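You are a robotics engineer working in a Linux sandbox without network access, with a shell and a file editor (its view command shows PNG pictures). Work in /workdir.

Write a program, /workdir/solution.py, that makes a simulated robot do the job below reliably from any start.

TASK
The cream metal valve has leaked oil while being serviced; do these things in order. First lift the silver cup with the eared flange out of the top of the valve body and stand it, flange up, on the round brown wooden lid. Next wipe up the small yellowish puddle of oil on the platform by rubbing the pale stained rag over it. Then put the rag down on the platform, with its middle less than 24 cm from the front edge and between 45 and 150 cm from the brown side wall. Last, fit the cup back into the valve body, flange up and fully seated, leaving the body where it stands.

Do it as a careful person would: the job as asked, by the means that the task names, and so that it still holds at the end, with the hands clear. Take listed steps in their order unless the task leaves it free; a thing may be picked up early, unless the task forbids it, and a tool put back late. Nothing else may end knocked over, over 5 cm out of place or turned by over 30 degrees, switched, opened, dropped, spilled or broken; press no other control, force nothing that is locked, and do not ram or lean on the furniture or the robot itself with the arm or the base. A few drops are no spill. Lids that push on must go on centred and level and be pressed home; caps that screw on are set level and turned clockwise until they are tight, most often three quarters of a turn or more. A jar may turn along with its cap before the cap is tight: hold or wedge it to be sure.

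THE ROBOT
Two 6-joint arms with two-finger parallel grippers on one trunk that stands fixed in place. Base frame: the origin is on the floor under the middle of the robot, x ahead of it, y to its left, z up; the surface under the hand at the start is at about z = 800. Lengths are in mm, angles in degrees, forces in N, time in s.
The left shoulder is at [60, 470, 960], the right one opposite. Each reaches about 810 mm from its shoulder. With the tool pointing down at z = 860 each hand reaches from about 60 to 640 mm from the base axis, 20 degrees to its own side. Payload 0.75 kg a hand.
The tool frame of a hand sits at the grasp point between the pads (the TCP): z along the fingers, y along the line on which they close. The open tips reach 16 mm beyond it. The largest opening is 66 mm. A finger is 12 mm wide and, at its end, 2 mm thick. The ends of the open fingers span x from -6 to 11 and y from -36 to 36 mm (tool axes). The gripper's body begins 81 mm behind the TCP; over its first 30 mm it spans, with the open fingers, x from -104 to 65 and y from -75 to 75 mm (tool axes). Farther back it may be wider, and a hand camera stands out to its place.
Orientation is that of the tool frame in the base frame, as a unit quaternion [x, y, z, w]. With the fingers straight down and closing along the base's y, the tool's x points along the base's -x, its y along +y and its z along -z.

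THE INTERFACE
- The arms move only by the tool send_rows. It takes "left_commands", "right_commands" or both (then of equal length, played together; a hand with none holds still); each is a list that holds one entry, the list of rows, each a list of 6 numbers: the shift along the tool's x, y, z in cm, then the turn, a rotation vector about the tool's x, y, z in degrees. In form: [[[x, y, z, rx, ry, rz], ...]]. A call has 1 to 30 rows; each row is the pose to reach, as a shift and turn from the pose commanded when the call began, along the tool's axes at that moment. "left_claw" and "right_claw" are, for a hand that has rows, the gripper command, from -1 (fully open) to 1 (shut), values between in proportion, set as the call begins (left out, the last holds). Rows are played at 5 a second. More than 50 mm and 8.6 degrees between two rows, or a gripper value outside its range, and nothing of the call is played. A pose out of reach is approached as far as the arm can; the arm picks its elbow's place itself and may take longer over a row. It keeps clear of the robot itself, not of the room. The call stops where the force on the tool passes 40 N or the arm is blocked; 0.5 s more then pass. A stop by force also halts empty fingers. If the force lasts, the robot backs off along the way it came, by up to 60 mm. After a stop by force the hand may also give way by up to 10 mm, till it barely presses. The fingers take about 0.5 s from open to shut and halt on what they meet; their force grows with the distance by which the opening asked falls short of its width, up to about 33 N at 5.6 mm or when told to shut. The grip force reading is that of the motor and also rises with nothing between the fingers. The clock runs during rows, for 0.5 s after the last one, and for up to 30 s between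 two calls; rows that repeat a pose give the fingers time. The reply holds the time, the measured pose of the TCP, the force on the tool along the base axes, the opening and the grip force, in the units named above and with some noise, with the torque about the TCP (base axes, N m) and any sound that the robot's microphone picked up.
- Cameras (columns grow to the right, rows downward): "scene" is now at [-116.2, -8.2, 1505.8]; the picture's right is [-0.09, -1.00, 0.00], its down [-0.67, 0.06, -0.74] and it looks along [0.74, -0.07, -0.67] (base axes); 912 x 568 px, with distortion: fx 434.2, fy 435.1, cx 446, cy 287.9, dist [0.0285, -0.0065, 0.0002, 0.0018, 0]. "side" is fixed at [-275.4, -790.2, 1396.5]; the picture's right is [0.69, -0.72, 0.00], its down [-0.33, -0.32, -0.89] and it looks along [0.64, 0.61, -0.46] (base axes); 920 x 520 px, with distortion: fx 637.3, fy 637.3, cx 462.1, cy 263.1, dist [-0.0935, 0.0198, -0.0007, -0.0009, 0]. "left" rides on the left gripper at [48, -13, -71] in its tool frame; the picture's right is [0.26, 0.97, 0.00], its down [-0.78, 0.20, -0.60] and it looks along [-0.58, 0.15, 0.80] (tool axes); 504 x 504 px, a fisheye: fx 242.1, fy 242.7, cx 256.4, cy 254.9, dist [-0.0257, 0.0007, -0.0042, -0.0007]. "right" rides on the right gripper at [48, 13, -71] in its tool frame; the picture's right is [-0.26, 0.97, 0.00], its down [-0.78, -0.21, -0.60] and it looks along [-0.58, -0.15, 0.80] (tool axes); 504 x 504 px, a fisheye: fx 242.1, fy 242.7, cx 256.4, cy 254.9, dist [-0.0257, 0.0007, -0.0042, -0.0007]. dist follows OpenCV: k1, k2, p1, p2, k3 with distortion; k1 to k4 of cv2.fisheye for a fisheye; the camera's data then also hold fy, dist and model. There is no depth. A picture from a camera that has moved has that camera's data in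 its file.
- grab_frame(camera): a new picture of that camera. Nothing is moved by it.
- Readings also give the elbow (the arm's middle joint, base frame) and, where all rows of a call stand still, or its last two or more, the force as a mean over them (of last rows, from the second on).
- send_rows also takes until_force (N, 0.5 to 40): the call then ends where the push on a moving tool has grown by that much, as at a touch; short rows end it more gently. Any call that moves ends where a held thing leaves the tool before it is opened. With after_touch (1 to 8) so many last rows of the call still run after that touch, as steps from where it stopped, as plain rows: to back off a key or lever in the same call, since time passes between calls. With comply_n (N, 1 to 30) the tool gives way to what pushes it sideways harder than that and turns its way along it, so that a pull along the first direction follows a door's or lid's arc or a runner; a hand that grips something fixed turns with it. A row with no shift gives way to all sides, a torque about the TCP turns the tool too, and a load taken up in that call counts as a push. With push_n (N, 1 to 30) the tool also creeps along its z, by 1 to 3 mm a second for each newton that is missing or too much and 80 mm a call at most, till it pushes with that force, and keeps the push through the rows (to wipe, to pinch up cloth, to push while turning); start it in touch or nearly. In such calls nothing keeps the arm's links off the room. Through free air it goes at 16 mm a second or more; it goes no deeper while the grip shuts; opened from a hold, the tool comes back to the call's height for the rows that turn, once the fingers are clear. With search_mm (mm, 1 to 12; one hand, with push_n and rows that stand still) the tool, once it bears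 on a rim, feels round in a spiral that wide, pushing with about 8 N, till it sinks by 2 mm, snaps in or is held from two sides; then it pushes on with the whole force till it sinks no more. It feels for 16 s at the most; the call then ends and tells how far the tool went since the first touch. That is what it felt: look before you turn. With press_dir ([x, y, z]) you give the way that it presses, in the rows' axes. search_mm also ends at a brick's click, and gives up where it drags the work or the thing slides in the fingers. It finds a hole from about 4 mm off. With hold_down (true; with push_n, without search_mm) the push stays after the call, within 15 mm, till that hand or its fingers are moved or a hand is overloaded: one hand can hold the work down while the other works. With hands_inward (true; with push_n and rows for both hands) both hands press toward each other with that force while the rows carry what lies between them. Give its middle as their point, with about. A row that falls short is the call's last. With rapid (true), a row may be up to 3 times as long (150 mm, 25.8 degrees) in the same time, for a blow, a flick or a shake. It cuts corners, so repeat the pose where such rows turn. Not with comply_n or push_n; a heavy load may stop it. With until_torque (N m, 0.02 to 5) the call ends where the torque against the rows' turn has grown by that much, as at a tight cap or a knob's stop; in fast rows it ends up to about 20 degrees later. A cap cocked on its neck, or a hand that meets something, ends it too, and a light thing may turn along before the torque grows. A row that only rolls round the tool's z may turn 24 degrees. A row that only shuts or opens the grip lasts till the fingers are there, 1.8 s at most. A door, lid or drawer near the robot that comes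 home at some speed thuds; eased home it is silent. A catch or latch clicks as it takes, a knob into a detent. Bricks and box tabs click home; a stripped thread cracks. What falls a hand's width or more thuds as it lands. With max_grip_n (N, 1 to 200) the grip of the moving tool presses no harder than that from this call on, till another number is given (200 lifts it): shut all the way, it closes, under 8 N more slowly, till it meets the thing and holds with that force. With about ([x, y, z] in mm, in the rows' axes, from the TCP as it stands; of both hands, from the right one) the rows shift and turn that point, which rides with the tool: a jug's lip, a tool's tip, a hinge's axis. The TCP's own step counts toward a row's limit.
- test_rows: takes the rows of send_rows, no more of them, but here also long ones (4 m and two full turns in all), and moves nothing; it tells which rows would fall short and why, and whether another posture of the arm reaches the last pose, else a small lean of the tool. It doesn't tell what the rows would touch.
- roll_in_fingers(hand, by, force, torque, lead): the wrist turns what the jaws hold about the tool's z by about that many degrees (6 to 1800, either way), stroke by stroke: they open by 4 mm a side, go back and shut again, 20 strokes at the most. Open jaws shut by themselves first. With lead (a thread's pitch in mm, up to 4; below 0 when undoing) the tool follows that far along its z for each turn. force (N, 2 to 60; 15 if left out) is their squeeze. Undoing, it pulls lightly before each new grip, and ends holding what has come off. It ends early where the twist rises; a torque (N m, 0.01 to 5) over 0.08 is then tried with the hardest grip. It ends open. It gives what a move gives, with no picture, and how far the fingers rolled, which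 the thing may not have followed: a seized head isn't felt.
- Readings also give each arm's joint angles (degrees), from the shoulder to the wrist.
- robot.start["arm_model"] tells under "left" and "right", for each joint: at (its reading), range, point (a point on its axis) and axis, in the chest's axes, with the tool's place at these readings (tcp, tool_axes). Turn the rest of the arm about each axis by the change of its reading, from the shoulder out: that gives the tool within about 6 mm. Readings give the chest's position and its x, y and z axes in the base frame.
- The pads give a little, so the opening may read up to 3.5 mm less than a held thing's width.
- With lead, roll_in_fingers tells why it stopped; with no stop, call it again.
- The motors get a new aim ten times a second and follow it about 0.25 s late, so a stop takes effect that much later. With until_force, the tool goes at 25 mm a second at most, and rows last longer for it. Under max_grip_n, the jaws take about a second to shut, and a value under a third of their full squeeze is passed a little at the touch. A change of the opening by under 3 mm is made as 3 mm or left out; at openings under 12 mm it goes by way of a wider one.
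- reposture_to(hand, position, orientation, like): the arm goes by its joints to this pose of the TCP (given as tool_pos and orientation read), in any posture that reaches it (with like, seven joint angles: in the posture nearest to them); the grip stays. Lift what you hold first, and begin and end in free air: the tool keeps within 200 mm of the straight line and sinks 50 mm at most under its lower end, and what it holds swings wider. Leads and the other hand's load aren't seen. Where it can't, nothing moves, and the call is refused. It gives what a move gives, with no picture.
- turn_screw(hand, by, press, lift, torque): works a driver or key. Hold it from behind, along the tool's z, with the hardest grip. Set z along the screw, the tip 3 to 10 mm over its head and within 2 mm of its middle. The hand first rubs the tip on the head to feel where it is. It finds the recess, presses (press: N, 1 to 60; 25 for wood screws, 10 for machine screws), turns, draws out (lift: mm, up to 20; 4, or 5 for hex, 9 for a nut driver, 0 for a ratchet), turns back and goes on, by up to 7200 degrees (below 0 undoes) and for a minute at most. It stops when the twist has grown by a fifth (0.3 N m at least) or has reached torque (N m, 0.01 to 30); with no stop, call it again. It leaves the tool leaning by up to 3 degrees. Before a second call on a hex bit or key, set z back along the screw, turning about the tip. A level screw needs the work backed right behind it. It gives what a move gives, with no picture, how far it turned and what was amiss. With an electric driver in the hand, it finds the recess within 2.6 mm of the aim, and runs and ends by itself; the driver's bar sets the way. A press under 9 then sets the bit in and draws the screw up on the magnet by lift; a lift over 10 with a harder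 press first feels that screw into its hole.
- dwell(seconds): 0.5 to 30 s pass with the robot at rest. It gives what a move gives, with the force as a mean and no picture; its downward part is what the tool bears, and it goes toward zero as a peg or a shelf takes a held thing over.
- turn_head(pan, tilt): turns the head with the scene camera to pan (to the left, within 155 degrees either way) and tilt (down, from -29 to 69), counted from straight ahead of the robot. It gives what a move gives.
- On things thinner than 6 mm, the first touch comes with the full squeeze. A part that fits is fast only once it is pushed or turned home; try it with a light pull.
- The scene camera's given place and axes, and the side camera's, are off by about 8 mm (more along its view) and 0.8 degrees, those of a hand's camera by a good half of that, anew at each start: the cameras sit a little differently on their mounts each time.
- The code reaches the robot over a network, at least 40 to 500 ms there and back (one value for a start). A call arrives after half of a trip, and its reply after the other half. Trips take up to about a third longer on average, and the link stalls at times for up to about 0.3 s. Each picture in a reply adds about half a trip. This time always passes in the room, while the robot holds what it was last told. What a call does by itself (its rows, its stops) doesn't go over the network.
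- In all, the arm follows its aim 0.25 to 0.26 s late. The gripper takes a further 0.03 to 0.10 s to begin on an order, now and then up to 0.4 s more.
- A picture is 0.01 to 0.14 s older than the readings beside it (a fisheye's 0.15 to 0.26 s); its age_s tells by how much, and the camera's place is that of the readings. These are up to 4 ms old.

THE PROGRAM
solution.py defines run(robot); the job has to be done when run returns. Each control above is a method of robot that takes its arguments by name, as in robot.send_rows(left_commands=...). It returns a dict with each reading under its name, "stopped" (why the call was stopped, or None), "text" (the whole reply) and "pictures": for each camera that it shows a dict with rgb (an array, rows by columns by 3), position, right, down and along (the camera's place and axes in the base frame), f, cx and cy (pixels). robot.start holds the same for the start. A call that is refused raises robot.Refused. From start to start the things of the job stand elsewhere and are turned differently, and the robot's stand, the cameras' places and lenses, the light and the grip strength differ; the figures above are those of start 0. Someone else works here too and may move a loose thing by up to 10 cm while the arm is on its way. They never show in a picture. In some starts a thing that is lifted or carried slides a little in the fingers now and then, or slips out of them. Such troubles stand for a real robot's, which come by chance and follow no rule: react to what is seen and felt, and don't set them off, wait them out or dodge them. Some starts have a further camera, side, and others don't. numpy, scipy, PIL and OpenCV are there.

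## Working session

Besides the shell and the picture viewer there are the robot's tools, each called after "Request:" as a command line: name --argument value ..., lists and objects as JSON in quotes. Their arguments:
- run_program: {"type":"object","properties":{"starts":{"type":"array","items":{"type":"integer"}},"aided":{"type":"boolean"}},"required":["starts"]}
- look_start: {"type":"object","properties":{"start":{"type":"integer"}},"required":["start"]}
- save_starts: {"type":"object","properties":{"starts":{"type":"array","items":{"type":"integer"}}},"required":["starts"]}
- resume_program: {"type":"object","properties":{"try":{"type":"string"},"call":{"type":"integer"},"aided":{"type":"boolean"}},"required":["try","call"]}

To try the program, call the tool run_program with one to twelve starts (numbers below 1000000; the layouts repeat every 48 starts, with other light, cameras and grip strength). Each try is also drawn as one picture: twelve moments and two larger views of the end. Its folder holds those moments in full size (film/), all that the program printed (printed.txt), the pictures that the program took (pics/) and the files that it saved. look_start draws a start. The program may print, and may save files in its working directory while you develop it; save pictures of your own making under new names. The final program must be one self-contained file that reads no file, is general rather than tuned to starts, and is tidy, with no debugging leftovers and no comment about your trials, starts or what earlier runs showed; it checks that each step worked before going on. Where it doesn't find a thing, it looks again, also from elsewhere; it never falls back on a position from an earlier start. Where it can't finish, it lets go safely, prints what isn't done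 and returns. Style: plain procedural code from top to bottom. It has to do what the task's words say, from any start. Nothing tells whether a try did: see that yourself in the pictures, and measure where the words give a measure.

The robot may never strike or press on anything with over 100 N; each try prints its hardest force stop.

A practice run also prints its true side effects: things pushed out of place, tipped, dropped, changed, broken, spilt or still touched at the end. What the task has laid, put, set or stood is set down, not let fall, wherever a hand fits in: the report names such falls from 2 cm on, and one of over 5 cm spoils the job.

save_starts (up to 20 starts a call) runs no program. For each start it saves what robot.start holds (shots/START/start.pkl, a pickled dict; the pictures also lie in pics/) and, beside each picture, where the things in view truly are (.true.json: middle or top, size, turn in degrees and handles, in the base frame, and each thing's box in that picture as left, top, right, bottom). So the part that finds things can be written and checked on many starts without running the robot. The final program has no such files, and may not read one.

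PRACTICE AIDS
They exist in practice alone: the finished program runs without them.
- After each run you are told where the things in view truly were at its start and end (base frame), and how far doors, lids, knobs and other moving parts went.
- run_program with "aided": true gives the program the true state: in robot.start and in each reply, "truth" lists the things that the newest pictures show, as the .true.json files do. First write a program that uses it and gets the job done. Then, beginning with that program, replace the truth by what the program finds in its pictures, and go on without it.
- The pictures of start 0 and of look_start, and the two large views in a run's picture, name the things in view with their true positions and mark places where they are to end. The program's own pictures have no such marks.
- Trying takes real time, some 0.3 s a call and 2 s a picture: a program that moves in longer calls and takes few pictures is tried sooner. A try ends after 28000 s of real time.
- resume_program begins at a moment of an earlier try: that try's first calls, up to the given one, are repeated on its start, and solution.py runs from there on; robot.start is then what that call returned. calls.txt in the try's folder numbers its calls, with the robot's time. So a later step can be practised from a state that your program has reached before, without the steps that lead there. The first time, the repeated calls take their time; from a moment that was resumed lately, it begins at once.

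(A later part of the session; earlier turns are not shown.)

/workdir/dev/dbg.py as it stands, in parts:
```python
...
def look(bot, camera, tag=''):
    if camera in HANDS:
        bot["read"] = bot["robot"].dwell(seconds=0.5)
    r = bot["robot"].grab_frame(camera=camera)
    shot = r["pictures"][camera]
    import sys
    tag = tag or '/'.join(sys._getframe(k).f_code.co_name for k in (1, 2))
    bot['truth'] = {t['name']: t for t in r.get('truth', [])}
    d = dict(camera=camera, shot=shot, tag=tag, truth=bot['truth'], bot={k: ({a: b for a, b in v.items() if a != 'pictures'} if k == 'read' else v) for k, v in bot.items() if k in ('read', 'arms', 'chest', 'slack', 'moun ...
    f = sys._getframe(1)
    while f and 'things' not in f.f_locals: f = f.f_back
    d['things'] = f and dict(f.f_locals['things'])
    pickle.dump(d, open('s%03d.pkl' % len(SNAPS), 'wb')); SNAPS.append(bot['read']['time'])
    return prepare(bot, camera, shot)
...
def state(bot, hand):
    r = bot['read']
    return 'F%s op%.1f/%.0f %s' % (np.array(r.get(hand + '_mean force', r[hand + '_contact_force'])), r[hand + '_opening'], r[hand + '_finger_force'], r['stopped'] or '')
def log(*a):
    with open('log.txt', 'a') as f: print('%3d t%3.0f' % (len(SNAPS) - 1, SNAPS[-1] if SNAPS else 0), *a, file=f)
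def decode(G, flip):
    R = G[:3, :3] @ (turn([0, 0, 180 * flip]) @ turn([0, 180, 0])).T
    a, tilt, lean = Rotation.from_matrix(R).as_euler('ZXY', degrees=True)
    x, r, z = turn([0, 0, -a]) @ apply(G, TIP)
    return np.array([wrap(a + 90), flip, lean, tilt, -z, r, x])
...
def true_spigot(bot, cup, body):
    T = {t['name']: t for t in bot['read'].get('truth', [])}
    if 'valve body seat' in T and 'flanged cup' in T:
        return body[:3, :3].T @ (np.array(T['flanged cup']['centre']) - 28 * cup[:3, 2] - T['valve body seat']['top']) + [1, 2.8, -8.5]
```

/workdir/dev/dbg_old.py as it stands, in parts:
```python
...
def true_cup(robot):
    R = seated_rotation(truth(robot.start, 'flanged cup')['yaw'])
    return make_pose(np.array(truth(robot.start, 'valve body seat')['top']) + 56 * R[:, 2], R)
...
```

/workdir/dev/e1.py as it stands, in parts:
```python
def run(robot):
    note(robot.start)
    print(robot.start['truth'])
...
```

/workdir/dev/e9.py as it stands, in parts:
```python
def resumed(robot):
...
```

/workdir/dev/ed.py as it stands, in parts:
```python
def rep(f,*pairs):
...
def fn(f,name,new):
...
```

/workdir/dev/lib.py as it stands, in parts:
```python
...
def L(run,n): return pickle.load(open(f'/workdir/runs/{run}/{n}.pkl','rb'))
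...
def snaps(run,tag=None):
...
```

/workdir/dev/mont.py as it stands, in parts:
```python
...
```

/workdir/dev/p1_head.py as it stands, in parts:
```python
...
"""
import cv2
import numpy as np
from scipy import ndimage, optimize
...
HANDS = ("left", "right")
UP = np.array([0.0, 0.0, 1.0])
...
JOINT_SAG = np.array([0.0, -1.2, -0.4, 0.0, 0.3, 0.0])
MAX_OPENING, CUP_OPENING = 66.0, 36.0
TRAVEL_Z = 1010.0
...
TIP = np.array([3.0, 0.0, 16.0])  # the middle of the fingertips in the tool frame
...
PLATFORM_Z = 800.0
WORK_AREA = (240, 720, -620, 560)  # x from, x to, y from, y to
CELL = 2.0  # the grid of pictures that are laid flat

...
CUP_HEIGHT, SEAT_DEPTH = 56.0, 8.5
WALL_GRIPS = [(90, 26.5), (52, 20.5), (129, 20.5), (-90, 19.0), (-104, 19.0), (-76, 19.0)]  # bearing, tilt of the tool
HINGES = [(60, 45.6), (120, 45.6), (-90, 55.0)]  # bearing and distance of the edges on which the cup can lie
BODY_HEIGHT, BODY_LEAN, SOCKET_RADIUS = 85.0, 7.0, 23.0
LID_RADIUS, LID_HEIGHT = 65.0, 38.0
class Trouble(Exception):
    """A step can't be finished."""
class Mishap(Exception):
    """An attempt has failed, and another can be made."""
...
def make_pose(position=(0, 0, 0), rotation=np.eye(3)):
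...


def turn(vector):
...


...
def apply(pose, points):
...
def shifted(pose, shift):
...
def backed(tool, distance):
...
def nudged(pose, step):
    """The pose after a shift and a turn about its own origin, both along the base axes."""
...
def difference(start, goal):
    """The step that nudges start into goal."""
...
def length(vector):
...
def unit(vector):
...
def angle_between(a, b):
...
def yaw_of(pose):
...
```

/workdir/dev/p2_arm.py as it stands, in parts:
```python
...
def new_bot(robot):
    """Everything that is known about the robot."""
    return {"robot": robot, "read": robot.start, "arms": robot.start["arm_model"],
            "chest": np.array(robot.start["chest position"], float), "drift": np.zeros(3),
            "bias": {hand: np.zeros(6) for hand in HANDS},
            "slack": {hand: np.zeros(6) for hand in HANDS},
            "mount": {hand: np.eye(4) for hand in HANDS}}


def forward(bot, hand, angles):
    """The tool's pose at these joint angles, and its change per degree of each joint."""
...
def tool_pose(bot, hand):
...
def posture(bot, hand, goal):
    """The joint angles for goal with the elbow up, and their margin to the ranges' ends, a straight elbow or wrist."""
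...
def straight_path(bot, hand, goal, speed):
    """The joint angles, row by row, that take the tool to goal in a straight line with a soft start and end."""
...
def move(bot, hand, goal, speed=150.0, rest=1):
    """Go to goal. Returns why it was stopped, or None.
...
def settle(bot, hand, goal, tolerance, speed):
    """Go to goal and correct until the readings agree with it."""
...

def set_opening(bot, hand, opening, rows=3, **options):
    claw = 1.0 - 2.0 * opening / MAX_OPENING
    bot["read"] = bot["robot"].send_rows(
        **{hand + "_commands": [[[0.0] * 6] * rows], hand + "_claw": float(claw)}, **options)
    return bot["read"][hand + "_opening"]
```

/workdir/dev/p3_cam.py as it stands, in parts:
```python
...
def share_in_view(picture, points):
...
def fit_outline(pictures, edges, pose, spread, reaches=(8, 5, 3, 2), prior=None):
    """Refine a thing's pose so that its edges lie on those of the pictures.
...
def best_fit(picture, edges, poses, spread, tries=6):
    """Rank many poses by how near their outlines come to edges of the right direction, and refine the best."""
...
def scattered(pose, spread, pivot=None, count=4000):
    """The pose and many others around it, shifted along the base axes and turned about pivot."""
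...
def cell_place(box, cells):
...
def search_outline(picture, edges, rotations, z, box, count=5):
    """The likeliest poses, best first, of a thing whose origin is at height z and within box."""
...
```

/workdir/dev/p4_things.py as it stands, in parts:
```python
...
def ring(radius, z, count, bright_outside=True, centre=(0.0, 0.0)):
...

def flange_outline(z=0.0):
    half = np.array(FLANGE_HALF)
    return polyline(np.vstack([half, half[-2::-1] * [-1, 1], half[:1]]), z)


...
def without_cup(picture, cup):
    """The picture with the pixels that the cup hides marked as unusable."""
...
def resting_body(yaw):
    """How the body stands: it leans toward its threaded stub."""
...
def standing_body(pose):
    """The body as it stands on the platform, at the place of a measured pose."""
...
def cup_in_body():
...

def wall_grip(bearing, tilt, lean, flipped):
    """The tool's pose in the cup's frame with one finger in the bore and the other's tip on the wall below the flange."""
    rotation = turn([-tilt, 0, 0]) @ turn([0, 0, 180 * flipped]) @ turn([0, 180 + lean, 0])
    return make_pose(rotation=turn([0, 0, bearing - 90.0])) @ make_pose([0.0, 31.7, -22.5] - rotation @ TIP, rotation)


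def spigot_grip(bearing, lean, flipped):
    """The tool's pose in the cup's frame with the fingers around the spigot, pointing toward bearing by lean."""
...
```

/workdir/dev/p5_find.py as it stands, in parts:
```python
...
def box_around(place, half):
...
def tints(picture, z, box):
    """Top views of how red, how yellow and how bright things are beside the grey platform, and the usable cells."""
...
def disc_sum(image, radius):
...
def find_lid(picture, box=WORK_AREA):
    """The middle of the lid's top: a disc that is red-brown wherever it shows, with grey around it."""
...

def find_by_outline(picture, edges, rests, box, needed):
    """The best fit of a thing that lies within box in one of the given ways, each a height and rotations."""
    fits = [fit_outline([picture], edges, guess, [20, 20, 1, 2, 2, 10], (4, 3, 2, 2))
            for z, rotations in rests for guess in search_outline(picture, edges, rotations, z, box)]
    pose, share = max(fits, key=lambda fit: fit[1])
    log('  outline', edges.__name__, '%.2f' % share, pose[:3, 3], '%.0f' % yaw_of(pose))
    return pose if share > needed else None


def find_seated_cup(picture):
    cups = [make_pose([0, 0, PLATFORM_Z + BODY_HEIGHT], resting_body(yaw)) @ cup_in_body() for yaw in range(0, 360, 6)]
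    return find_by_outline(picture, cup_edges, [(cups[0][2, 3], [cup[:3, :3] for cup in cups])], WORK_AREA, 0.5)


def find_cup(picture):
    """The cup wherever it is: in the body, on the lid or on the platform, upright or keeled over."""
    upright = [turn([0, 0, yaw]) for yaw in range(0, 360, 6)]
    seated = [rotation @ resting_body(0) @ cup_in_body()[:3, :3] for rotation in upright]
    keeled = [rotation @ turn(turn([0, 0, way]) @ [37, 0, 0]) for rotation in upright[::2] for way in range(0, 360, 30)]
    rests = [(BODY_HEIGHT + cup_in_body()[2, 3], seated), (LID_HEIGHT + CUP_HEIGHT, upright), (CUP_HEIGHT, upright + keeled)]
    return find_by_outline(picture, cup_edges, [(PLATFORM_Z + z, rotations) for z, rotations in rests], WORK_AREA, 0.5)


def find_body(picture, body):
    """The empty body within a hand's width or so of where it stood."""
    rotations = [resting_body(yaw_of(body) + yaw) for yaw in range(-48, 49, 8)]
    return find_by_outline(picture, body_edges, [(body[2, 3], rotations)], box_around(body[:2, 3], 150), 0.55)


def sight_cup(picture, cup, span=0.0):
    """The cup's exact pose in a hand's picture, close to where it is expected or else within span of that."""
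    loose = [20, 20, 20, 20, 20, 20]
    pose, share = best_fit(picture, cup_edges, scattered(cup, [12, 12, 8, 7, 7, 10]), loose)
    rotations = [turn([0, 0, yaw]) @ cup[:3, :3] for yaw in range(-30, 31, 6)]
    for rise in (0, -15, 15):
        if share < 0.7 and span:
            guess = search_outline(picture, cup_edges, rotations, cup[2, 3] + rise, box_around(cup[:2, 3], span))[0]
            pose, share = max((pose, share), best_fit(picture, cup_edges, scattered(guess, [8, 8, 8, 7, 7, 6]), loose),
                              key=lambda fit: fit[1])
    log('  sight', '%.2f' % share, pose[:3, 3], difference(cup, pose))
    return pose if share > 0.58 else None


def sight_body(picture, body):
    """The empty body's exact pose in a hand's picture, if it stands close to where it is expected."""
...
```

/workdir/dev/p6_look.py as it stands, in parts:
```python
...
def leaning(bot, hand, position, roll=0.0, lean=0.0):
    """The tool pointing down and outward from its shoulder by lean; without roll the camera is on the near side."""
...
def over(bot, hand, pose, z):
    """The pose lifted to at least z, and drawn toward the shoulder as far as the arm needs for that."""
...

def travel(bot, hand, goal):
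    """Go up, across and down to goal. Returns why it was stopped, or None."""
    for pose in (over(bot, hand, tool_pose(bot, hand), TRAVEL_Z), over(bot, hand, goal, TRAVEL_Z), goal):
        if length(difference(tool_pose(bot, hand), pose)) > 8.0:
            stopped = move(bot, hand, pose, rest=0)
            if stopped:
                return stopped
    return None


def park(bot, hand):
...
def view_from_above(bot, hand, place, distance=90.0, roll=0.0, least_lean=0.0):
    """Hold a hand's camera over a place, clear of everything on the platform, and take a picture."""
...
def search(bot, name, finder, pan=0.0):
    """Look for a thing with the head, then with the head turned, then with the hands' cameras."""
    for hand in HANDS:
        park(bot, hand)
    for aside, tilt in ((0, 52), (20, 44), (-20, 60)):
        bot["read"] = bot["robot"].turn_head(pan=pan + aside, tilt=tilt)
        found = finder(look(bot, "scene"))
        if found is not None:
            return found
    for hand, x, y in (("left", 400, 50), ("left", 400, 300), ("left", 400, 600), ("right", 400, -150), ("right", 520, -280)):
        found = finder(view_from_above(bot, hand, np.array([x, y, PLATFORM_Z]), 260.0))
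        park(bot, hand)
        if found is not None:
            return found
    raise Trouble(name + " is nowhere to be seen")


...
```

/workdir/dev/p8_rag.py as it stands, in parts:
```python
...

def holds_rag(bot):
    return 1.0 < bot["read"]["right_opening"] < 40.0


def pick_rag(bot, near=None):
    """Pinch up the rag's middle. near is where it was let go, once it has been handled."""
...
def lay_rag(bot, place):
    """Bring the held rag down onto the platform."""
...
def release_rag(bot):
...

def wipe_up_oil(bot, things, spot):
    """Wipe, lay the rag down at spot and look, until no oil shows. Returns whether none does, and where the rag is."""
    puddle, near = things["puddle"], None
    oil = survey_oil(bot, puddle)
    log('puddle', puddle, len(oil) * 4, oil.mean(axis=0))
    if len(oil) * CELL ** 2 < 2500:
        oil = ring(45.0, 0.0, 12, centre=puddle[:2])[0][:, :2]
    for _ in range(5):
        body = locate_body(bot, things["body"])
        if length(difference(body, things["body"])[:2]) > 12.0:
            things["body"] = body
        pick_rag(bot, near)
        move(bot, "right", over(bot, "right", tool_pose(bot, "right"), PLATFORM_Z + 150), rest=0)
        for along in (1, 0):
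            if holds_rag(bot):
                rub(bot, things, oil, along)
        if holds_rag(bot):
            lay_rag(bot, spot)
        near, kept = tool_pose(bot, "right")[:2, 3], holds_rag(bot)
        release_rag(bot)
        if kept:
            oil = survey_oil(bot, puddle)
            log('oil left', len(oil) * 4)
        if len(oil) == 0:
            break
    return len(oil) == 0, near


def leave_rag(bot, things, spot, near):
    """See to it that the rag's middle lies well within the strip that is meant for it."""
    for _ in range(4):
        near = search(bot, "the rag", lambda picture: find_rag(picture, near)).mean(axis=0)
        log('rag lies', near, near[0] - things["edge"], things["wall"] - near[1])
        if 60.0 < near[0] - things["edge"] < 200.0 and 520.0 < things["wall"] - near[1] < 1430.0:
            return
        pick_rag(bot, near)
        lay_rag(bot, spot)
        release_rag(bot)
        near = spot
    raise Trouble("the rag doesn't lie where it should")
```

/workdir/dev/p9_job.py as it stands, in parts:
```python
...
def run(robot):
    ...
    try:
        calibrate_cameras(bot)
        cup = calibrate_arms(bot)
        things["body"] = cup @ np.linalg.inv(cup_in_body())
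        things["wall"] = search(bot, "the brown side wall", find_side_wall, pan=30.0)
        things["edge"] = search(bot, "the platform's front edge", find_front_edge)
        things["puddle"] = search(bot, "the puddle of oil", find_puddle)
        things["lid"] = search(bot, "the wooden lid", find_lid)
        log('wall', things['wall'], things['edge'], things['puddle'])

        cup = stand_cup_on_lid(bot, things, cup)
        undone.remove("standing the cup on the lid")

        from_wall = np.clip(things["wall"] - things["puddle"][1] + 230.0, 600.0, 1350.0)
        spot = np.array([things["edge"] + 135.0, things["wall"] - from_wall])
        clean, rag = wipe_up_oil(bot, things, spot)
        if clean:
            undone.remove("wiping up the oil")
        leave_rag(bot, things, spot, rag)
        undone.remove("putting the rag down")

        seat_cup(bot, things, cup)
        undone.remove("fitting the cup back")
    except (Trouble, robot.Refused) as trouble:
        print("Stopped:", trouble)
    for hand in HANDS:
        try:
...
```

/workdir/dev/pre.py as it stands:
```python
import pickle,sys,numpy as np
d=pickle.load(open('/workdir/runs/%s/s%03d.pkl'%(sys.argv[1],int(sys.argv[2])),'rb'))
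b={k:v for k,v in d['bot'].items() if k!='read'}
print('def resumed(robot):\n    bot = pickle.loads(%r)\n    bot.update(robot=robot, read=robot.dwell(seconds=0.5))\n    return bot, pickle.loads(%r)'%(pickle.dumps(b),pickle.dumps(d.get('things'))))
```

```bash
cd /workdir/dev; python3 - <<'E'
from ed import *
rep('p1_head.py','WALL_GRIPS = [(90, 26.5), (52, 20.5), (129, 20.5), (-90, 19.0), (-104, 19.0), (-76, 19.0)]  # bearing, tilt of the tool\n',
 'WALL_GRIPS = [(90, 26.5), (52, 20.5), (129, 20.5), (-90, 19.0), (-104, 19.0), (-76, 19.0)]  # bearing, tilt of the tool\nFLANGE_GRIPS = [(90, 39.0), (-38, 55.0), (-142, 55.0), (5, 46.0), (175, 46.0)]  # bearing, radius of the fingertips\n',
 'MAX_OPENING, CUP_OPENING = 66.0, 36.0','MAX_OPENING, RIM_OPENING, SPIGOT_OPENING = 66.0, 36.0, 58.0',
 'WORK_AREA = (240, 720, -620, 560)  # x from, x to, y from, y to\n','WORK_AREA, FALL_AREA = (240, 720, -620, 560), (200, 760, -340, 720)  # x from, x to, y from, y to\n')
fn('p4_things.py','wall_grip','''
def rim_grip(bearing, tilt, radius, depth, lean, flipped):
    """The tool's pose in the cup's frame, tilted in toward the cup's axis and leaning along its rim."""
    rotation = turn([-tilt, 0, 0]) @ turn([0, 0, 180 * flipped]) @ turn([0, 180 + lean, 0])
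    return make_pose(rotation=turn([0, 0, bearing - 90.0])) @ make_pose([0.0, radius, -depth] - rotation @ TIP, rotation)
''')
open('p4_things.py','a').write('''def wall_grips():
    """Pinches with one finger in the bore and the other's tip on the wall below the flange, each with its drawback."""
    return [(rank + 0.25 * abs(lean), rim_grip(bearing, tilt, 31.7, 22.5 - 0.07 * abs(lean), lean, flipped))
            for rank, (bearing, tilt) in enumerate(WALL_GRIPS) for lean in (0, 10, -10, 20, 30) for flipped in (0, 1)]


def flange_grips():
    return [(0.25 * abs(lean), rim_grip(bearing, 90.0, radius, 4.0, lean, flipped))
            for bearing, radius in FLANGE_GRIPS for lean in (0, 20, -20) for flipped in (0, 1)]


def spigot_grips():
    return [(45.0 - lean, spigot_grip(bearing, lean, flipped))
            for bearing, _ in HINGES for lean in (45.0, 15.0) for flipped in (0, 1)]


def cup_hull():
    return np.vstack([flange_outline()[0], flange_outline(-8.0)[0], ring(34.5, -47.0, 36)[0], ring(21.5, -CUP_HEIGHT, 24)[0]])


def lying(cup):
    """The cup lowered until it touches the platform."""
    return shifted(cup, UP * (PLATFORM_Z - apply(cup, cup_hull())[:, 2].min()))


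''')
fn('p2_arm.py','set_opening','''
def set_opening(bot, hand, opening):
    claw = 1.0 - 2.0 * opening / MAX_OPENING
    bot["read"] = bot["robot"].send_rows(**{hand + "_commands": [[[0.0] * 6] * 3], hand + "_claw": float(claw)})
    bot["shut"][hand] = opening == 0.0


def holds(bot, hand):
    return bot["shut"][hand] and bot["read"][hand + "_opening"] > 1.0
''')
rep('p2_arm.py','''            "mount":''','''            "shut": {hand: False for hand in HANDS},
            "mount":''')
fn('p5_find.py','find_by_outline','''
def best_outline(picture, edges, guesses, spread, needed):
    """The best of the fits from several first guesses, if it is good enough."""
    fits = [fit_outline([picture], edges, guess, spread, (6, 4, 3, 2, 2)) for guess in guesses]
    pose, share = max(fits, key=lambda fit: fit[1])
    log('  outline', edges.__name__, '%.2f' % share, pose[:3, 3], '%.0f %.0f' % (yaw_of(pose), angle_between(pose[:3, 2], UP)))
    return pose if share > needed else None
''')
fn('p5_find.py','find_seated_cup','''
def find_seated_cup(picture):
    cups = [make_pose([0, 0, PLATFORM_Z + BODY_HEIGHT], resting_body(yaw)) @ cup_in_body() for yaw in range(0, 360, 6)]
    guesses = search_outline(picture, cup_edges, [cup[:3, :3] for cup in cups], cups[0][2, 3], WORK_AREA)
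    return best_outline(picture, cup_edges, guesses, [20, 20, 1, 2, 2, 10], 0.5)
''')
fn('p5_find.py','find_cup','''
def find_cup(picture):
    """The cup wherever it is: upright in the body or on the lid, or lying any way up."""
    upright = [turn([0, 0, yaw]) for yaw in range(0, 360, 8)]
    guesses = [guess for height in (BODY_HEIGHT - SEAT_DEPTH, LID_HEIGHT, 0.0)
               for guess in search_outline(picture, cup_edges, upright, PLATFORM_Z + height + CUP_HEIGHT, FALL_AREA)]
    found = best_outline(picture, fallen_cup_edges, guesses, [20, 20, 3, 10, 10, 10], 0.7)
    if found is None:
        anyhow = Rotation.from_quat(np.random.default_rng(0).normal(size=(4500, 4))).as_matrix()
        guesses += search_outline(picture, fallen_cup_edges, anyhow[anyhow[:, 2, 2] > -0.5], PLATFORM_Z + 55.0, FALL_AREA, 120)
        guesses += search_outline(picture, fallen_cup_edges, anyhow[anyhow[:, 2, 2] < -0.5], PLATFORM_Z + 5.0, FALL_AREA, 40)
        found = best_outline(picture, fallen_cup_edges, guesses, [20, 20, 10, 20, 20, 20], 0.56)
    return found
''')
rep('p5_find.py','''    return find_by_outline(picture, body_edges, [(body[2, 3], rotations)], box_around(body[:2, 3], 150), 0.55)''',
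'''    guesses = search_outline(picture, body_edges, rotations, body[2, 3], box_around(body[:2, 3], 150))
    return best_outline(picture, body_edges, guesses, [20, 20, 1, 2, 2, 10], 0.55)''')
fn('p5_find.py','sight_cup','''
def sight_cup(picture, cup, span=0.0):
    """The cup's exact pose in a hand's picture, close to where it is expected or else within span of that."""
    edges = cup_edges if cup[2, 2] > 0.9 else fallen_cup_edges
    pose, share = best_fit(picture, edges, scattered(cup, [12, 12, 8, 7, 7, 10]), [20] * 6)
    rotations = [turn([0, 0, yaw]) @ cup[:3, :3] for yaw in range(-30, 31, 6)]
    for rise in (0, -15, 15):
        if share < 0.7 and span:
            guess = search_outline(picture, edges, rotations, cup[2, 3] + rise, box_around(cup[:2, 3], span))[0]
            pose, share = max((pose, share), best_fit(picture, edges, scattered(guess, [8, 8, 8, 7, 7, 6]), [20] * 6),
                              key=lambda fit: fit[1])
    log('  sight', '%.2f' % share, pose[:3, 3], difference(cup, pose))
    return pose if share > (0.58 if edges is cup_edges else 0.45) else None
''')
rep('p6_look.py','''def travel(bot, hand, goal):
    """Go up, across and down to goal. Returns why it was stopped, or None."""
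    for pose in (over(bot, hand, tool_pose(bot, hand), TRAVEL_Z), over(bot, hand, goal, TRAVEL_Z), goal):''','''def travel(bot, hand, goal, z=TRAVEL_Z):
    """Go up to z, across and down to goal. Returns why it was stopped, or None."""
    for pose in (over(bot, hand, tool_pose(bot, hand), z), over(bot, hand, goal, z), goal):''')
s=open('p8_rag.py').read().replace('''def holds_rag(bot):
    return 1.0 < bot["read"]["right_opening"] < 40.0


''','').replace('holds_rag(bot)','holds(bot, "right")'); open('p8_rag.py','w').write(s)
E
cat > p7_cup.py <<'E'
# ---------------------------------------------------------------- picking the cup up

def reach_margin(bot, tool):
    """The left arm's least margin at this pose and on the ways into it and out of it."""
    return min(posture(bot, "left", pose)[1] for pose in (tool, shifted(tool, 35 * UP), backed(tool, 60)))


def room_around(points, things):
    """How far points stay from the side wall, the valve body and the lid."""
    gaps = [things["wall"] - 20.0 - points[:, 1]]
    for top, radius in ((things["body"][:3, 3] + 5 * UP, 62.0), (things["lid"], LID_RADIUS)):
        gaps.append(np.maximum(length(points[:, :2] - top[:2]) - radius, points[:, 2] - top[2]))
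    return np.min(gaps)


def clearance(tool, things):
    """How far the half-open gripper and the wrist stay from the platform and the things on it."""
    sections = (((-2, 9), 20, 16), ((-18, 18), 40, -30), ((30, 70), 35, -60), ((-104, 0, 65), 75, -81), ((-55, 55), 55, -240))
    points = apply(tool, [(x, y, z) for xs, half, z in sections for x in xs for y in (-half, 0, half)])
    return min(points[:, 2].min() - PLATFORM_Z, room_around(points, things))


def choose_grip(bot, things, cup, grips, goal=None):
    """The most comfortable of the grips that reach the cup, if possible one that reaches its goal as well."""
    choices = []
    for drawback, grip in grips:
        gap = clearance(cup @ grip, things)
        margin = reach_margin(bot, cup @ grip) if gap > 4 else 0.0
        if margin > 2:
            goal_margin = 0.0 if goal is None else np.clip(reach_margin(bot, goal @ grip), -10, 20)
            awkward = drawback + 0.1 * abs(posture(bot, "left", cup @ grip)[0][3])
            choices.append((1.5 * (min(margin, 20) + goal_margin) + min(gap, 12) - awkward, grip))
    return max(choices, key=lambda choice: choice[0])[1] if choices else None


def glide(bot, tool, way, distances):
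    """Take the left hand along a line through tool in short steps, each of which makes up for the last one's miss."""
    for distance in distances:
        goal = shifted(tool, distance * way)
        move(bot, "left", goal, 12.0 + 0.6 * length(goal[:3, 3] - tool_pose(bot, "left")[:3, 3]))


def pick_cup(bot, cup, grip):
    """Close in on the cup, looking again and again, then grip it and lift it."""
    bot["held"] = np.linalg.inv(grip)
    set_opening(bot, "left", opening_for(grip))
    if travel(bot, "left", backed(cup @ grip, 85)):
        raise Mishap("The hand was stopped on its way to the cup.")
    for distances, allowed in (((70,), 25.0), ((52, 38), 6.0), ((22, 9), 5.0)):
        tool = cup @ grip
        glide(bot, tool, -tool[:3, 2], distances)
        expected, cup = cup, sight_cup(look(bot, "left"), cup)
        if cup is None or length(cup[:3, 3] - expected[:3, 3]) > allowed:
            raise Mishap("The cup isn't where it was.")
    settle(bot, "left", cup @ grip, tolerance=1.3, speed=20.0)
    log('  at grip', difference(cup @ grip, tool_pose(bot, 'left')))
    if length(difference(tool_pose(bot, "left"), cup @ grip)[:3]) > 6.0:
        raise Mishap("The fingers don't get to their place on the cup.")
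    set_opening(bot, "left", 0.0)
    check_hold(bot)
    glide(bot, tool_pose(bot, "left"), cup[:3, 2] if cup[2, 2] > 0.95 else UP, (5, 14, 32))
    check_hold(bot)


def opening_for(grip):
    return SPIGOT_OPENING if grip[2, 2] > 0.5 else RIM_OPENING


def check_hold(bot):
    if not holds(bot, "left"):
        raise Mishap("The cup isn't between the fingers.")


def held_cup(bot):
    return tool_pose(bot, "left") @ bot["held"]


def tool_for(bot, cup):
    """The tool's pose that puts the held cup at this pose."""
    return cup @ np.linalg.inv(bot["held"])


def look_at_held_cup(bot):
    """Measure how the cup sits in the fingers now. Returns the picture of what shows around it."""
    picture = look(bot, "left")
    check_hold(bot)
    tool = picture["tool"]
    for spread in ([2, 2, 2, 5, 5, 5], [5, 5, 5, 15, 15, 15], [10, 10, 10, 30, 30, 20]):
        cup, share = best_fit(picture, cup_edges, scattered(held_cup(bot), spread, tool[:3, 3]), [20] * 6)
        if share > 0.62:
            break
    log('  held', '%.2f' % share, picture['opening'], cup[:3, 3], decode(np.linalg.inv(cup) @ tool))
    if share > 0.52:
        bot["held"] = np.linalg.inv(tool) @ cup
    if share <= 0.52 or apply(np.linalg.inv(bot["held"]), TIP)[2] > -12.0:
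        raise Mishap("The cup has slid in the fingers.")
    return without_cup(picture, cup)


# ---------------------------------------------------------------- putting the cup down

def carry(bot, cup):
    """Take the held cup to this pose, no higher than it takes to clear the valve body."""
    goal = tool_for(bot, cup)
    tools = [forward(bot, "left", angles)[0] for angles in straight_path(bot, "left", goal, 150.0)]
    hang = max(tool[2, 3] - apply(tool @ bot["held"], cup_hull())[:, 2].min() for tool in tools)
    travel(bot, "left", goal, PLATFORM_Z + BODY_HEIGHT + 30.0 + hang)
    check_hold(bot)


def reachable_spin(bot, goal):
    """The held cup's goal, turned about its own axis no further than the arm needs."""
    for needed in (7, 1):
        for spin in sorted(range(-180, 180, 10), key=abs):
            spun = goal @ make_pose(rotation=turn([0, 0, spin]))
            if reach_margin(bot, tool_for(bot, spun)) > needed:
                return spun
    raise Trouble("the cup's place is out of reach")


def upright_at(bot, place):
    """The held cup standing on a place, turned as the arm's swing to it turns it."""
    cup = held_cup(bot)
    righted = nudged(cup, np.r_[0, 0, 0, unit(np.cross(cup[:3, 2], UP)) * angle_between(cup[:3, 2], UP)])
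    swing = yaw_of(leaning(bot, "left", place)) - yaw_of(leaning(bot, "left", cup[:3, 3]))
    return reachable_spin(bot, make_pose(place + CUP_HEIGHT * UP, turn([0, 0, yaw_of(righted) + swing])))


def lower(bot, cup, heights):
    """Lower the held cup through these heights above a pose until it stays behind. Returns whether it did."""
    goal = tool_for(bot, cup)
    for height in heights:
        glide(bot, goal, UP, [height])
        check_hold(bot)
        log('  down', height, difference(goal, tool_pose(bot, "left"))[:3])
        if tool_pose(bot, "left")[2, 3] - goal[2, 3] > height + (2.5 if height <= 0 else 5.0):
            return True
    return False


def release_cup(bot):
    tool = tool_pose(bot, "left")
    set_opening(bot, "left", opening_for(np.linalg.inv(bot["held"])))
    glide(bot, shifted(tool, 3 * UP), -tool[:3, 2], (4, 12, 32, 65))


def hover(bot, goal, rim):
    """Hold the cup above goal, as far to one side as it takes to see rim past it, and look."""
    picture = look_at_held_cup(bot)
    above = shifted(reachable_spin(bot, goal), 50 * UP)
    choices = []
    for aside in ((x, y, 0) for x in range(-60, 61, 20) for y in range(-60, 61, 20)):
        tool = tool_for(bot, shifted(above, aside))
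        seen = share_in_view(picture, apply(picture["tool"] @ np.linalg.inv(tool), rim))
        choices.append((min(posture(bot, "left", tool)[1], 12) + 40 * min(seen, 0.7) - 0.06 * length(aside), aside))
    carry(bot, shifted(above, max(choices)[1]))
    return look_at_held_cup(bot)


def poise(bot, goal):
    """Bring the cup down to a little above goal. Returns whether it has kept its place in the fingers."""
    glide(bot, tool_for(bot, goal), goal[:3, 2], (38, 26))
    foot = apply(bot["held"], -CUP_HEIGHT * UP)
    look_at_held_cup(bot)
    return length(apply(bot["held"], -CUP_HEIGHT * UP) - foot) < 4.0


def place_error(cup, goal):
    """How far the cup's foot is beside its goal and above it, and how far the cup is cocked."""
    foot = apply(np.linalg.inv(goal) @ cup, -CUP_HEIGHT * UP)
    return length(foot[:2]), foot[2] + CUP_HEIGHT, angle_between(cup[:3, 2], goal[:3, 2])


def set_on_lid(bot, things):
    """Take the held cup over the lid and lower it until the lid bears it."""
    for _ in range(6):
        lid = things["lid"]
        picture = hover(bot, upright_at(bot, lid), ring(LID_RADIUS, lid[2], 36, centre=lid[:2])[0])
        seen = find_lid(picture, box_around(lid, 130))
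        log('  lid seen', lid, seen)
        things["lid"] = locate_lid(bot, lid, held_cup(bot)) if seen is None else seen
        goal = upright_at(bot, things["lid"])
        if length(things["lid"] - lid) < 15.0 and poise(bot, goal) and lower(bot, goal, (14, 6, 0, -5, -10, -15)):
            return
    raise Mishap("The cup doesn't come to stand on the lid.")


def set_in_body(bot, things):
    """Take the held cup over the body and feel for the socket with light touches."""
    touches = 0
    for _ in range(5):
        body = things["body"]
        seen = sight_body(hover(bot, body @ cup_in_body(), apply(body, ring(SOCKET_RADIUS, 0.0, 36)[0])), body)
        things["body"] = locate_body(bot, body) if seen is None else seen
        for _ in range(0 if seen is None else 3):
            aside = turn([0, 0, 137.5 * touches]) @ [0.6 * np.sqrt(touches), 0, 0] + [-0.2, 0.6, 0]
            goal = reachable_spin(bot, seen @ make_pose(aside) @ cup_in_body())
            if not poise(bot, goal):
                break
            glide(bot, tool_for(bot, goal), goal[:3, 2], (18, 12, 7, 1.5))
            check_hold(bot)
            touches += 1
            log('  touch', touches, apply(np.linalg.inv(seen) @ held_cup(bot), -56 * UP), true_spigot(bot, held_cup(bot), seen))
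            if place_error(held_cup(bot), goal)[1] < 5.0:
                glide(bot, tool_pose(bot, "left"), goal[:3, 2], [-4])
                return
    raise Mishap("The cup doesn't go into the socket.")


def free_places(things):
    """Places on the platform in front of the left arm, those with the most room first."""
    places = [np.array([x, y, PLATFORM_Z]) for x in (380, 330, 430, 480) for y in range(450, 100, -50)]
    places += [np.array([x, 520, PLATFORM_Z]) for x in (330, 400, 470)]
    return sorted(places, key=lambda place: -min(room_around(place[None], things), 130.0))


def set_aside(bot, things):
    """Set the held cup down on a free part of the platform."""
    goal = upright_at(bot, free_places(things)[0]) if held_cup(bot)[2, 2] > 0.6 else lying(held_cup(bot))
    carry(bot, shifted(goal, 55 * UP))
    lower(bot, goal, range(40, -21, -10))


def lay_on_side(bot, things):
    """Lay the held cup on its side, in a free place and facing so that its wall can be pinched.

    A cup that is flange down is rolled over an edge of its flange, given a grip that leans enough for that.
    """
    cup, pointing = held_cup(bot), bot["held"][2, :3]
    stages = [lying(cup)]
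    if 0.5 < pointing[2] < 0.8:
        bearing, distance = max(HINGES, key=lambda hinge: turn([0, 0, hinge[0]])[:, 0] @ pointing)
        hinge = make_pose(rotation=turn([0, 0, bearing])) @ make_pose([distance, 0, 0])
        stages += [lying(cup @ hinge @ make_pose(rotation=turn([0, -angle, 0])) @ np.linalg.inv(hinge))
                   for angle in (15, 35, 55, 75, 90, 102)]
    for place in free_places(things):
        outward = yaw_of(leaning(bot, "left", place)) - np.degrees(np.arctan2(stages[-1][1, 2], stages[-1][0, 2]))
        for facing in (90, -90, 65, -65, 115, -115):
            put = make_pose(place, turn([0, 0, outward + facing])) @ make_pose([*-stages[-1][:2, 3], -PLATFORM_Z])
            cups = [put @ stage for stage in stages]
            if all(room_around(apply(cup, cup_hull()), things) > 15 and clearance(tool_for(bot, cup), things) > 8
                   and reach_margin(bot, tool_for(bot, cup)) > 10 for cup in cups):
                log('  lay', place, facing, len(cups))
                carry(bot, shifted(cups[0], 25 * UP))
                lower(bot, cups[0], (10, 2))
                for cup in cups[1:]:
                    move(bot, "left", tool_for(bot, cup), 40.0)
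                    log('   roll', state(bot, 'left'), difference(cup, held_cup(bot)), true_cup(bot))
                return
    raise Mishap("There is no room to lay the cup on its side.")


# ---------------------------------------------------------------- moving the cup, whatever happens on the way

def locate_body(bot, body):
    return standing_body(search(bot, "the valve body", lambda picture: find_body(picture, body)))


def locate_lid(bot, lid, cup):
    return search(bot, "the wooden lid", lambda picture: find_lid(without_cup(picture, cup), box_around(lid, 130)))


def locate_cup(bot, cup):
    """The cup's exact pose from close by: where it is expected, or else wherever it shows from afar."""
    set_opening(bot, "left", MAX_OPENING)
    for attempt, roll in enumerate((0, 0, 90, -90)):
        if attempt > 0:
            cup = search(bot, "the cup", find_cup)
        seen = sight_cup(view_from_above(bot, "left", cup[:3, 3], roll=roll), cup, span=40.0)
        if seen is not None:
            return seen
    raise Trouble("the cup can't be made out from close by")


def shift_cup(bot, things, cup, set_down):
    """Pick the cup up, set it down and let it go. Returns where it is then.

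    A fallen cup whose wall can't be reached is only laid ready for the next attempt.
    """
    grip = choose_grip(bot, things, cup, wall_grips(), things["body"] @ cup_in_body())
    if grip is None:
        grip, set_down = choose_grip(bot, things, cup, spigot_grips() if cup[2, 2] < -0.5 else flange_grips()), lay_on_side
    if grip is None:
        raise Trouble("the cup is out of reach")
    log('pick', set_down.__name__, decode(grip), *posture(bot, 'left', cup @ grip), true_cup(bot))
    try:
        pick_cup(bot, cup, grip)
        set_down(bot, things)
    except Mishap as mishap:
        print(mishap)
        log('MISHAP', mishap)
        with contextlib.suppress(Mishap):
            check_hold(bot)
            set_aside(bot, things)
    if holds(bot, "left"):
        cup = held_cup(bot)
    release_cup(bot)
    return locate_cup(bot, cup)


def stand_cup_on_lid(bot, things, cup):
    """Returns the cup's pose on the lid."""
    for _ in range(10):
        cup = shift_cup(bot, things, cup, set_on_lid)
        things["lid"] = locate_lid(bot, things["lid"], cup)
        beside, above, cocked = place_error(cup, make_pose(things["lid"] + CUP_HEIGHT * UP))
        log('on lid?', np.array([beside, above, cocked]), things['lid'])
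        if beside < 28.0 and abs(above) < 10.0 and cocked < 8.0:
            return cup
    raise Trouble("the cup doesn't stay on the lid")


def seat_cup(bot, things, cup):
    for _ in range(10):
        cup = shift_cup(bot, things, cup, set_in_body)
        beside, above, cocked = place_error(cup, things["body"] @ cup_in_body())
        log('seated?', np.array([beside, above, cocked]), true_cup(bot))
        if beside < 15.0 and abs(above) < 3.5 and cocked < 4.0:
            return
    raise Trouble("the cup doesn't go home in the body")


E
python3 - <<'E'
from ed import *
rep('p1_head.py','import cv2\n','import contextlib\n\nimport cv2\n')
fn('p9_job.py','let_go','''
def let_go(bot, things):
    """Set down whatever the hands still hold and take them out of the way."""
    with contextlib.suppress(Trouble, Mishap, bot["robot"].Refused):
        if holds(bot, "left"):
            set_aside(bot, things)
            release_cup(bot)
    with contextlib.suppress(Trouble, bot["robot"].Refused):
        if holds(bot, "right"):
            lay_rag(bot, things["spot"])
            release_rag(bot)
    for hand in HANDS:
        with contextlib.suppress(bot["robot"].Refused):
            park(bot, hand)
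''')
rep('p9_job.py','''    for hand in HANDS:
        try:
            let_go(bot, hand, things)
            park(bot, hand)
        except robot.Refused as refusal:
            print("The", hand, "hand can't be taken away:", refusal)
''','''    let_go(bot, things)
''','        spot = np','        things["spot"] = np','wipe_up_oil(bot, things, spot)','wipe_up_oil(bot, things)','leave_rag(bot, things, spot, rag)','leave_rag(bot, things, rag)')
rep('p8_rag.py','def wipe_up_oil(bot, things, spot)','def wipe_up_oil(bot, things)','            lay_rag(bot, spot)\n        near,','            lay_rag(bot, things["spot"])\n        near,','def leave_rag(bot, things, spot, near)','def leave_rag(bot, things, near)','''        lay_rag(bot, spot)
        release_rag(bot)
        near = spot''','''        lay_rag(bot, things["spot"])
        release_rag(bot)
        near = things["spot"]''','lay the rag down at spot and','lay the rag down and')
rep('dbg.py','def decode(G, flip):\n','def decode(G):\n    flip = int(G[:2, 1] @ G[:2, 3] < 0)\n',"'drift')","'drift', 'shut', 'held')")
open('dbg.py','a').write('''def true_cup(bot):
    T = {t['name']: t for t in bot['read'].get('truth', [])} or bot.get('truth', {})
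    t = T.get('flanged cup')
    return '' if t is None else 'TRUE %s tilt %s' % (np.array(t['centre']), t.get('tilt', 0))
''')
rep('pre.py','bot.update(robot=robot,','bot.setdefault("shut", dict(left=False, right=False)); bot.update(robot=robot,')
E
(python3 pre.py 020_start19 30; cat <<'E'
def run(robot):
    bot, things = resumed(robot)
    cup = locate_cup(bot, search(bot, "the cup", find_cup))
    try: seat_cup(bot, things, cup)
    except Trouble as t: print(t)
    let_go(bot, things)
E
) > e1.py; ./mk e1.py; grep -n "turn_head" ../runs/020_start19/calls.txt | head -8 | cut -c1-100
```

```text
16:16 27.6 s turn_head
49:49 119.8 s turn_head
51:51 121.8 s turn_head
53:53 123.5 s turn_head
55:55 125.3 s turn_head
104:104 229.6 s turn_head
137:137 286.7 s turn_head
139:139 294.0 s turn_head
```

Request:
resume_program --try "020_start19" --call 137 --aided true

```text
start 19: the program crashed; ended at 578 s after 34 calls; force stops 0; side effects: none; picture: runs/021_start19/film.png
truly, at the start (base frame, mm): flanged cup middle [444.0, -61.0, 905.0], turned 33.0 degrees; wooden lid middle [295.0, 269.0, 819.0], turned -44.0 degrees; wiping rag middle [579.0, -328.0, 806.0], its own corners [[458.0, -243.0, 801.0], [508.0, -422.0, 801.0], [663.0, -464.0, 801.0], [610.0, -190.0, 801.0]], 78% lying open; platform front strip top [340.0, -200.0, 800.0], turned -90.0 degrees; valve body seat top [439.0, -55.0, 877.0], turned 45.0 degrees; valve body middle [444.0, -61.0, 841.0], turned 45.0 degrees; oily cotton waste middle [639.0, 173.0, 819.0]; flake of brake lining middle [548.0, 296.0, 801.0], turned -82.0 degrees
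truly, at the end (base frame, mm): flanged cup middle [244.0, 439.0, 828.0], turned 27.0 degrees; wooden lid middle [295.0, 268.0, 819.0], turned -43.0 degrees; wiping rag middle [579.0, -328.0, 806.0], its own corners [[458.0, -243.0, 801.0], [508.0, -422.0, 801.0], [663.0, -464.0, 801.0], [610.0, -190.0, 801.0]], 78% lying open; platform front strip top [340.0, -200.0, 800.0], turned -90.0 degrees; valve body seat top [439.0, -55.0, 877.0], turned 45.0 degrees; wire brush middle [515.0, -650.0, 820.0], turned -86.0 degrees; flake of brake lining middle [548.0, 296.0, 801.0], turned -82.0 degrees; degreaser spray trigger middle [527.0, -816.0, 1025.0], turned to -0.0 degrees (shut 0.0, open 20.0); pale cotton waste middle [616.0, 374.0, 825.0]; plaster chip middle [576.0, 249.0, 802.0], turned -60.0 degrees
truly, parts that move: degreaser spray trigger turns from 0 (shut) to 20 (open) degrees: -0 at the start, -0 to -0 on the way, -0 at the end
Traceback (most recent call last):
  File "solution.py", line 1467, in run
    cup = locate_cup(bot, search(bot, "the cup", find_cup))
                          ~~~~~~^^^^^^^^^^^^^^^^^^^^^^^^^^
  File "solution.py", line 862, in search
    raise Trouble(name + " is nowhere to be seen")
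<run_path>.Trouble: the cup is nowhere to be seen
```

```bash
cd /workdir/dev; cat ../runs/021_start19/log.txt; cat > t9.py <<'E'
from lib import *
p=snaps('021_start19')[0]; c=np.array([244,439,800])
for z,box in ((805,FALL_AREA),(805,box_around(c,100))):
    t=time.time(); G=search_outline(p,fallen_cup_edges,[turn([0,0,a])@turn([180,0,0]) for a in range(0,360,8)],z,box,5)
    print(time.time()-t,[(g[:2,3],round(fit_outline([p],fallen_cup_edges,g,[20,20,10,20,20,20],(6,4,3,2,2))[1],2)) for g in G])
E
python3 t9.py
```

```text
  0 t289   outline fallen_cup_edges 0.38 [ 501.3 -236.6  854.7] 60 2
  0 t289   outline fallen_cup_edges 0.46 [423.5 -94.3 798.3] -52 120
  1 t321   outline fallen_cup_edges 0.35 [ 507.6 -240.8  856.2] 64 7
  1 t321   outline fallen_cup_edges 0.45 [224.6 432.6 802.3] -22 138
  2 t353   outline fallen_cup_edges 0.36 [ 492.6 -233.   855. ] 59 3
  2 t353   outline fallen_cup_edges 0.45 [415.9 -42.9 848.6] -109 103
  3 t389   outline fallen_cup_edges 0.35 [ 498.5 -204.4  892.8] 26 3
  3 t389   outline fallen_cup_edges 0.40 [ 573.8 -203.9  847.7] 66 63
  4 t429   outline fallen_cup_edges 0.27 [616.2 296.5 895.3] -48 10
  4 t429   outline fallen_cup_edges 0.49 [428.  -56.9 854.2] 35 49
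  5 t466   outline fallen_cup_edges 0.39 [582.5 386.4 856.2] -122 11
  5 t466   outline fallen_cup_edges 0.48 [638.9 313.4 795.6] 106 141
  6 t505   outline fallen_cup_edges 0.29 [439.8 -36.7 856.6] -95 10
  6 t505   outline fallen_cup_edges 0.42 [464.1  -1.1 852.6] 158 49
  7 t544   outline fallen_cup_edges 0.36 [444.6 -34.6 857. ] -25 5
  7 t544   outline fallen_cup_edges 0.40 [431.9 -32.3 851.7] -159 65
0.4492332935333252 [(array([208., 444.]), 0.23), (array([208., 444.]), 0.22), (array([208., 444.]), 0.23), (array([210., 444.]), 0.15), (array([ 540., -248.]), 0.28)]
0.13622450828552246 [(array([230., 425.]), 0.69), (array([228., 423.]), 0.62), (array([230., 425.]), 0.69), (array([228., 423.]), 0.6), (array([228., 423.]), 0.47)]
```

```bash
cd /workdir/dev; python3 - <<'E'
from ed import *
rep('p1_head.py','import contextlib\n','import contextlib\nimport functools\n')
rep('p4_things.py','def flange_outline','@functools.cache\ndef flange_outline')
fn('p5_find.py','find_cup','''
def changed_places(picture, earlier, count=5):
    """The places on the platform that look most unlike those in an earlier picture."""
    (_, _, now, free), (_, _, then, was_free) = (tints(view, PLATFORM_Z + 25.0, FALL_AREA) for view in (picture, earlier))
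    change = disc_sum(np.clip(np.abs(now - then) - 0.12, 0.0, 0.2) * (free & was_free), 45.0)
    cells = np.moveaxis(np.indices(change.shape), 0, -1)
    places = []
    for _ in range(count):
        best = np.unravel_index(np.argmax(change), change.shape)
        change[length(cells - best) * CELL < 110.0] = -1.0
        places.append(cell_place(FALL_AREA, best))
    return places


def find_cup(picture, earlier, last_place):
    """The cup wherever it is: upright near its last place, or any way up where the picture has changed."""
    upright = [turn([0, 0, yaw]) for yaw in range(0, 360, 8)]
    anyhow = Rotation.from_quat(np.random.default_rng(0).normal(size=(4000, 4))).as_matrix()
    standing = [(upright, height + CUP_HEIGHT, 5) for height in (BODY_HEIGHT - SEAT_DEPTH, LID_HEIGHT, 0.0)]
    fallen = [(anyhow[anyhow[:, 2, 2] > -0.5], 55.0, 40), (anyhow[anyhow[:, 2, 2] < -0.5], 10.0, 15)]
    places = sorted(changed_places(picture, earlier), key=lambda place: length(place - last_place[:2]))
    log('  changed', np.array(places).tolist())
    for box, rests in [(box_around(last_place, 130), standing)] + [(box_around(place, 90), fallen) for place in places]:
        guesses = [guess for rotations, height, count in rests
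                   for guess in search_outline(picture, fallen_cup_edges, rotations, PLATFORM_Z + height, box, count)]
        found = best_outline(picture, fallen_cup_edges, guesses, [20, 20, 10, 20, 20, 20], 0.58)
        if found is not None:
            return found
    return None
''')
fn('p7_cup.py','locate_cup','''
def locate_cup(bot, things, cup):
    """The cup's exact pose from close by: where it is expected, or else wherever it shows from afar."""
    set_opening(bot, "left", MAX_OPENING)
    for attempt, roll in enumerate((0, 0, 90, -90)):
        if attempt > 0:
            cup = search(bot, "the cup", lambda picture: find_cup(picture, things["overview"], cup[:3, 3]))
        seen = sight_cup(view_from_above(bot, "left", cup[:3, 3], roll=roll), cup, span=40.0)
        if seen is not None:
            return seen
    raise Trouble("the cup can't be made out from close by")
''')
rep('p7_cup.py','return locate_cup(bot, cup)','return locate_cup(bot, things, cup)')
rep('p9_job.py',"        log('wall'","        things[\"overview\"] = look(bot, \"scene\")\n        log('wall'")
rep('dbg.py',"d['things'] = f and dict(f.f_locals['things'])","d['things'] = f and {k: v for k, v in f.f_locals['things'].items() if k != 'overview'}")
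open('pre.py','w').write('''from lib import *
import sys
S=snaps(sys.argv[3] if len(sys.argv)>3 else sys.argv[1]); d=L(sys.argv[1],'s%03d'%int(sys.argv[2]))
b={k:v for k,v in d['bot'].items() if k!='read'}; th=d['things']
o=[p for p in S if p['tag'].startswith('search/run') or p['tag'].startswith('run/')][-1]
th['overview']={k:o[k] for k in ('pose','dist','model','f','fy','cx','cy')}; jpg=cv2.imencode('.jpg',o['rgb'])[1].tobytes()
print("""def resumed(robot):
    bot, things = pickle.loads(%r), pickle.loads(%r)
    bot.setdefault("shut", dict(left=False, right=False)); bot.update(robot=robot, read=robot.dwell(seconds=0.5))
    rgb = cv2.imdecode(np.frombuffer(bytes.fromhex(%r), np.uint8), 1); things['overview'].update(rgb=rgb, free=np.ones(rgb.shape[:2], np.uint8))
    return bot, things"""%(pickle.dumps(b),pickle.dumps(th),jpg.hex()))
''')
E
cat > t9.py <<'E'
from lib import *
for run,ns in (('020_start4',(34,35,37)),('020_start19',(30,31))):
    S=snaps(run); o=[p for p in S if p['tag'].startswith('search/run')][-1]
    for n in ns:
        t=time.time(); c=find_cup(S[n],o,np.array([350,100.])); print(time.time()-t,S[n]['truth']['flanged cup']['centre'])
E
python3 t9.py
```

```text
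Traceback (most recent call last):
  File "/workdir/dev/t9.py", line 3, in <module>
    S=snaps(run); o=[p for p in S if p['tag'].startswith('search/run')][-1]
                    ~~~~~~~~~~~~~~~~~~~~~~~~~~~~~~~~~~~~~~~~~~~~~~~~~~~^^^^
IndexError: list index out of range
```

```bash
cd /workdir/dev; sed -i "s/if p\['tag'\].startswith('search\/run')[^]]*\]\[-1\]/if p['camera']=='scene' and p['n']<18][-1]/" t9.py; sed -i "s/^o=.*/o=[p for p in S if p['camera']=='scene' and p['n']<18][-1]/" pre.py; sed -i 's/for k in (1, 2))/for k in (2, 3))/' dbg.py; python3 t9.py
```

```text
  changed [[430.0, 58.0], [532.0, 16.0], [554.0, 136.0], [664.0, 146.0], [664.0, 262.0]]
  outline fallen_cup_edges 0.36 [389.85  37.59 852.07] -136 6
  outline fallen_cup_edges 0.44 [370.19  28.64 833.15] -8 152
  outline fallen_cup_edges 0.72 [612.63 117.1  850.64] 134 76
21.679749011993408 [647.0, 134.0, 842.0]
  changed [[430.0, 56.0], [534.0, 20.0], [560.0, 134.0], [670.0, 144.0], [666.0, 678.0]]
  outline fallen_cup_edges 0.34 [392.56  34.19 850.85] -142 5
  outline fallen_cup_edges 0.44 [373.56  26.66 831.01] -8 150
  outline fallen_cup_edges 0.74 [612.31 116.47 852.27] 133 77
20.736135244369507 [647.0, 134.0, 842.0]
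  changed [[354.0, 36.0], [496.0, 36.0], [668.0, 140.0], [512.0, -186.0], [600.0, -258.0]]
  outline fallen_cup_edges 0.20 [365.55  32.72 884.67] 159 18
  outline fallen_cup_edges 0.45 [344.14  50.38 853.88] -122 92
  outline fallen_cup_edges 0.39 [581.95 116.31 864.67] 155 96
  outline fallen_cup_edges 0.80 [616.43 119.94 845.93] 134 76
31.49933886528015 [647.0, 134.0, 842.0]
  changed [[490.0, 18.0], [462.0, -90.0], [568.0, -60.0], [540.0, -168.0], [242.0, 428.0]]
  outline fallen_cup_edges 0.28 [444.19 -34.29 859.27] -28 9
  outline fallen_cup_edges 0.49 [417.47 -44.86 854.43] -110 102
  outline fallen_cup_edges 0.42 [408.67 -43.12 864.81] -112 105
  outline fallen_cup_edges 0.44 [477.   -51.39 808.97] -119 124
  outline fallen_cup_edges 0.50 [ 493.75 -260.66  862.65] 114 59
  outline fallen_cup_edges 0.69 [245.41 441.59 781.6 ] 27 177
54.84361410140991 [244.0, 439.0, 828.0]
  changed [[458.0, -40.0], [566.0, -62.0], [244.0, 428.0], [598.0, -262.0], [688.0, 682.0]]
  outline fallen_cup_edges 0.27 [457.91 -35.65 859.66] -29 10
  outline fallen_cup_edges 0.44 [416.24 -44.74 863.4 ] -113 102
  outline fallen_cup_edges 0.44 [482.67 -54.92 810.41] -120 124
  outline fallen_cup_edges 0.72 [247.54 437.48 789.6 ] 27 177
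31.034717559814453 [244.0, 439.0, 828.0]
```

```bash
cd /workdir/dev; cat > rec.py <<'E'
def run(robot):
    bot, things = resumed(robot)
    try: seat_cup(bot, things, locate_cup(bot, things, make_pose(things['lid'] + 56 * UP)))
    except Trouble as t: print(t)
    let_go(bot, things)
E
(python3 pre.py 020_start19 30; cat rec.py) > e1.py; ./mk e1.py
```

```text
(no output)
```

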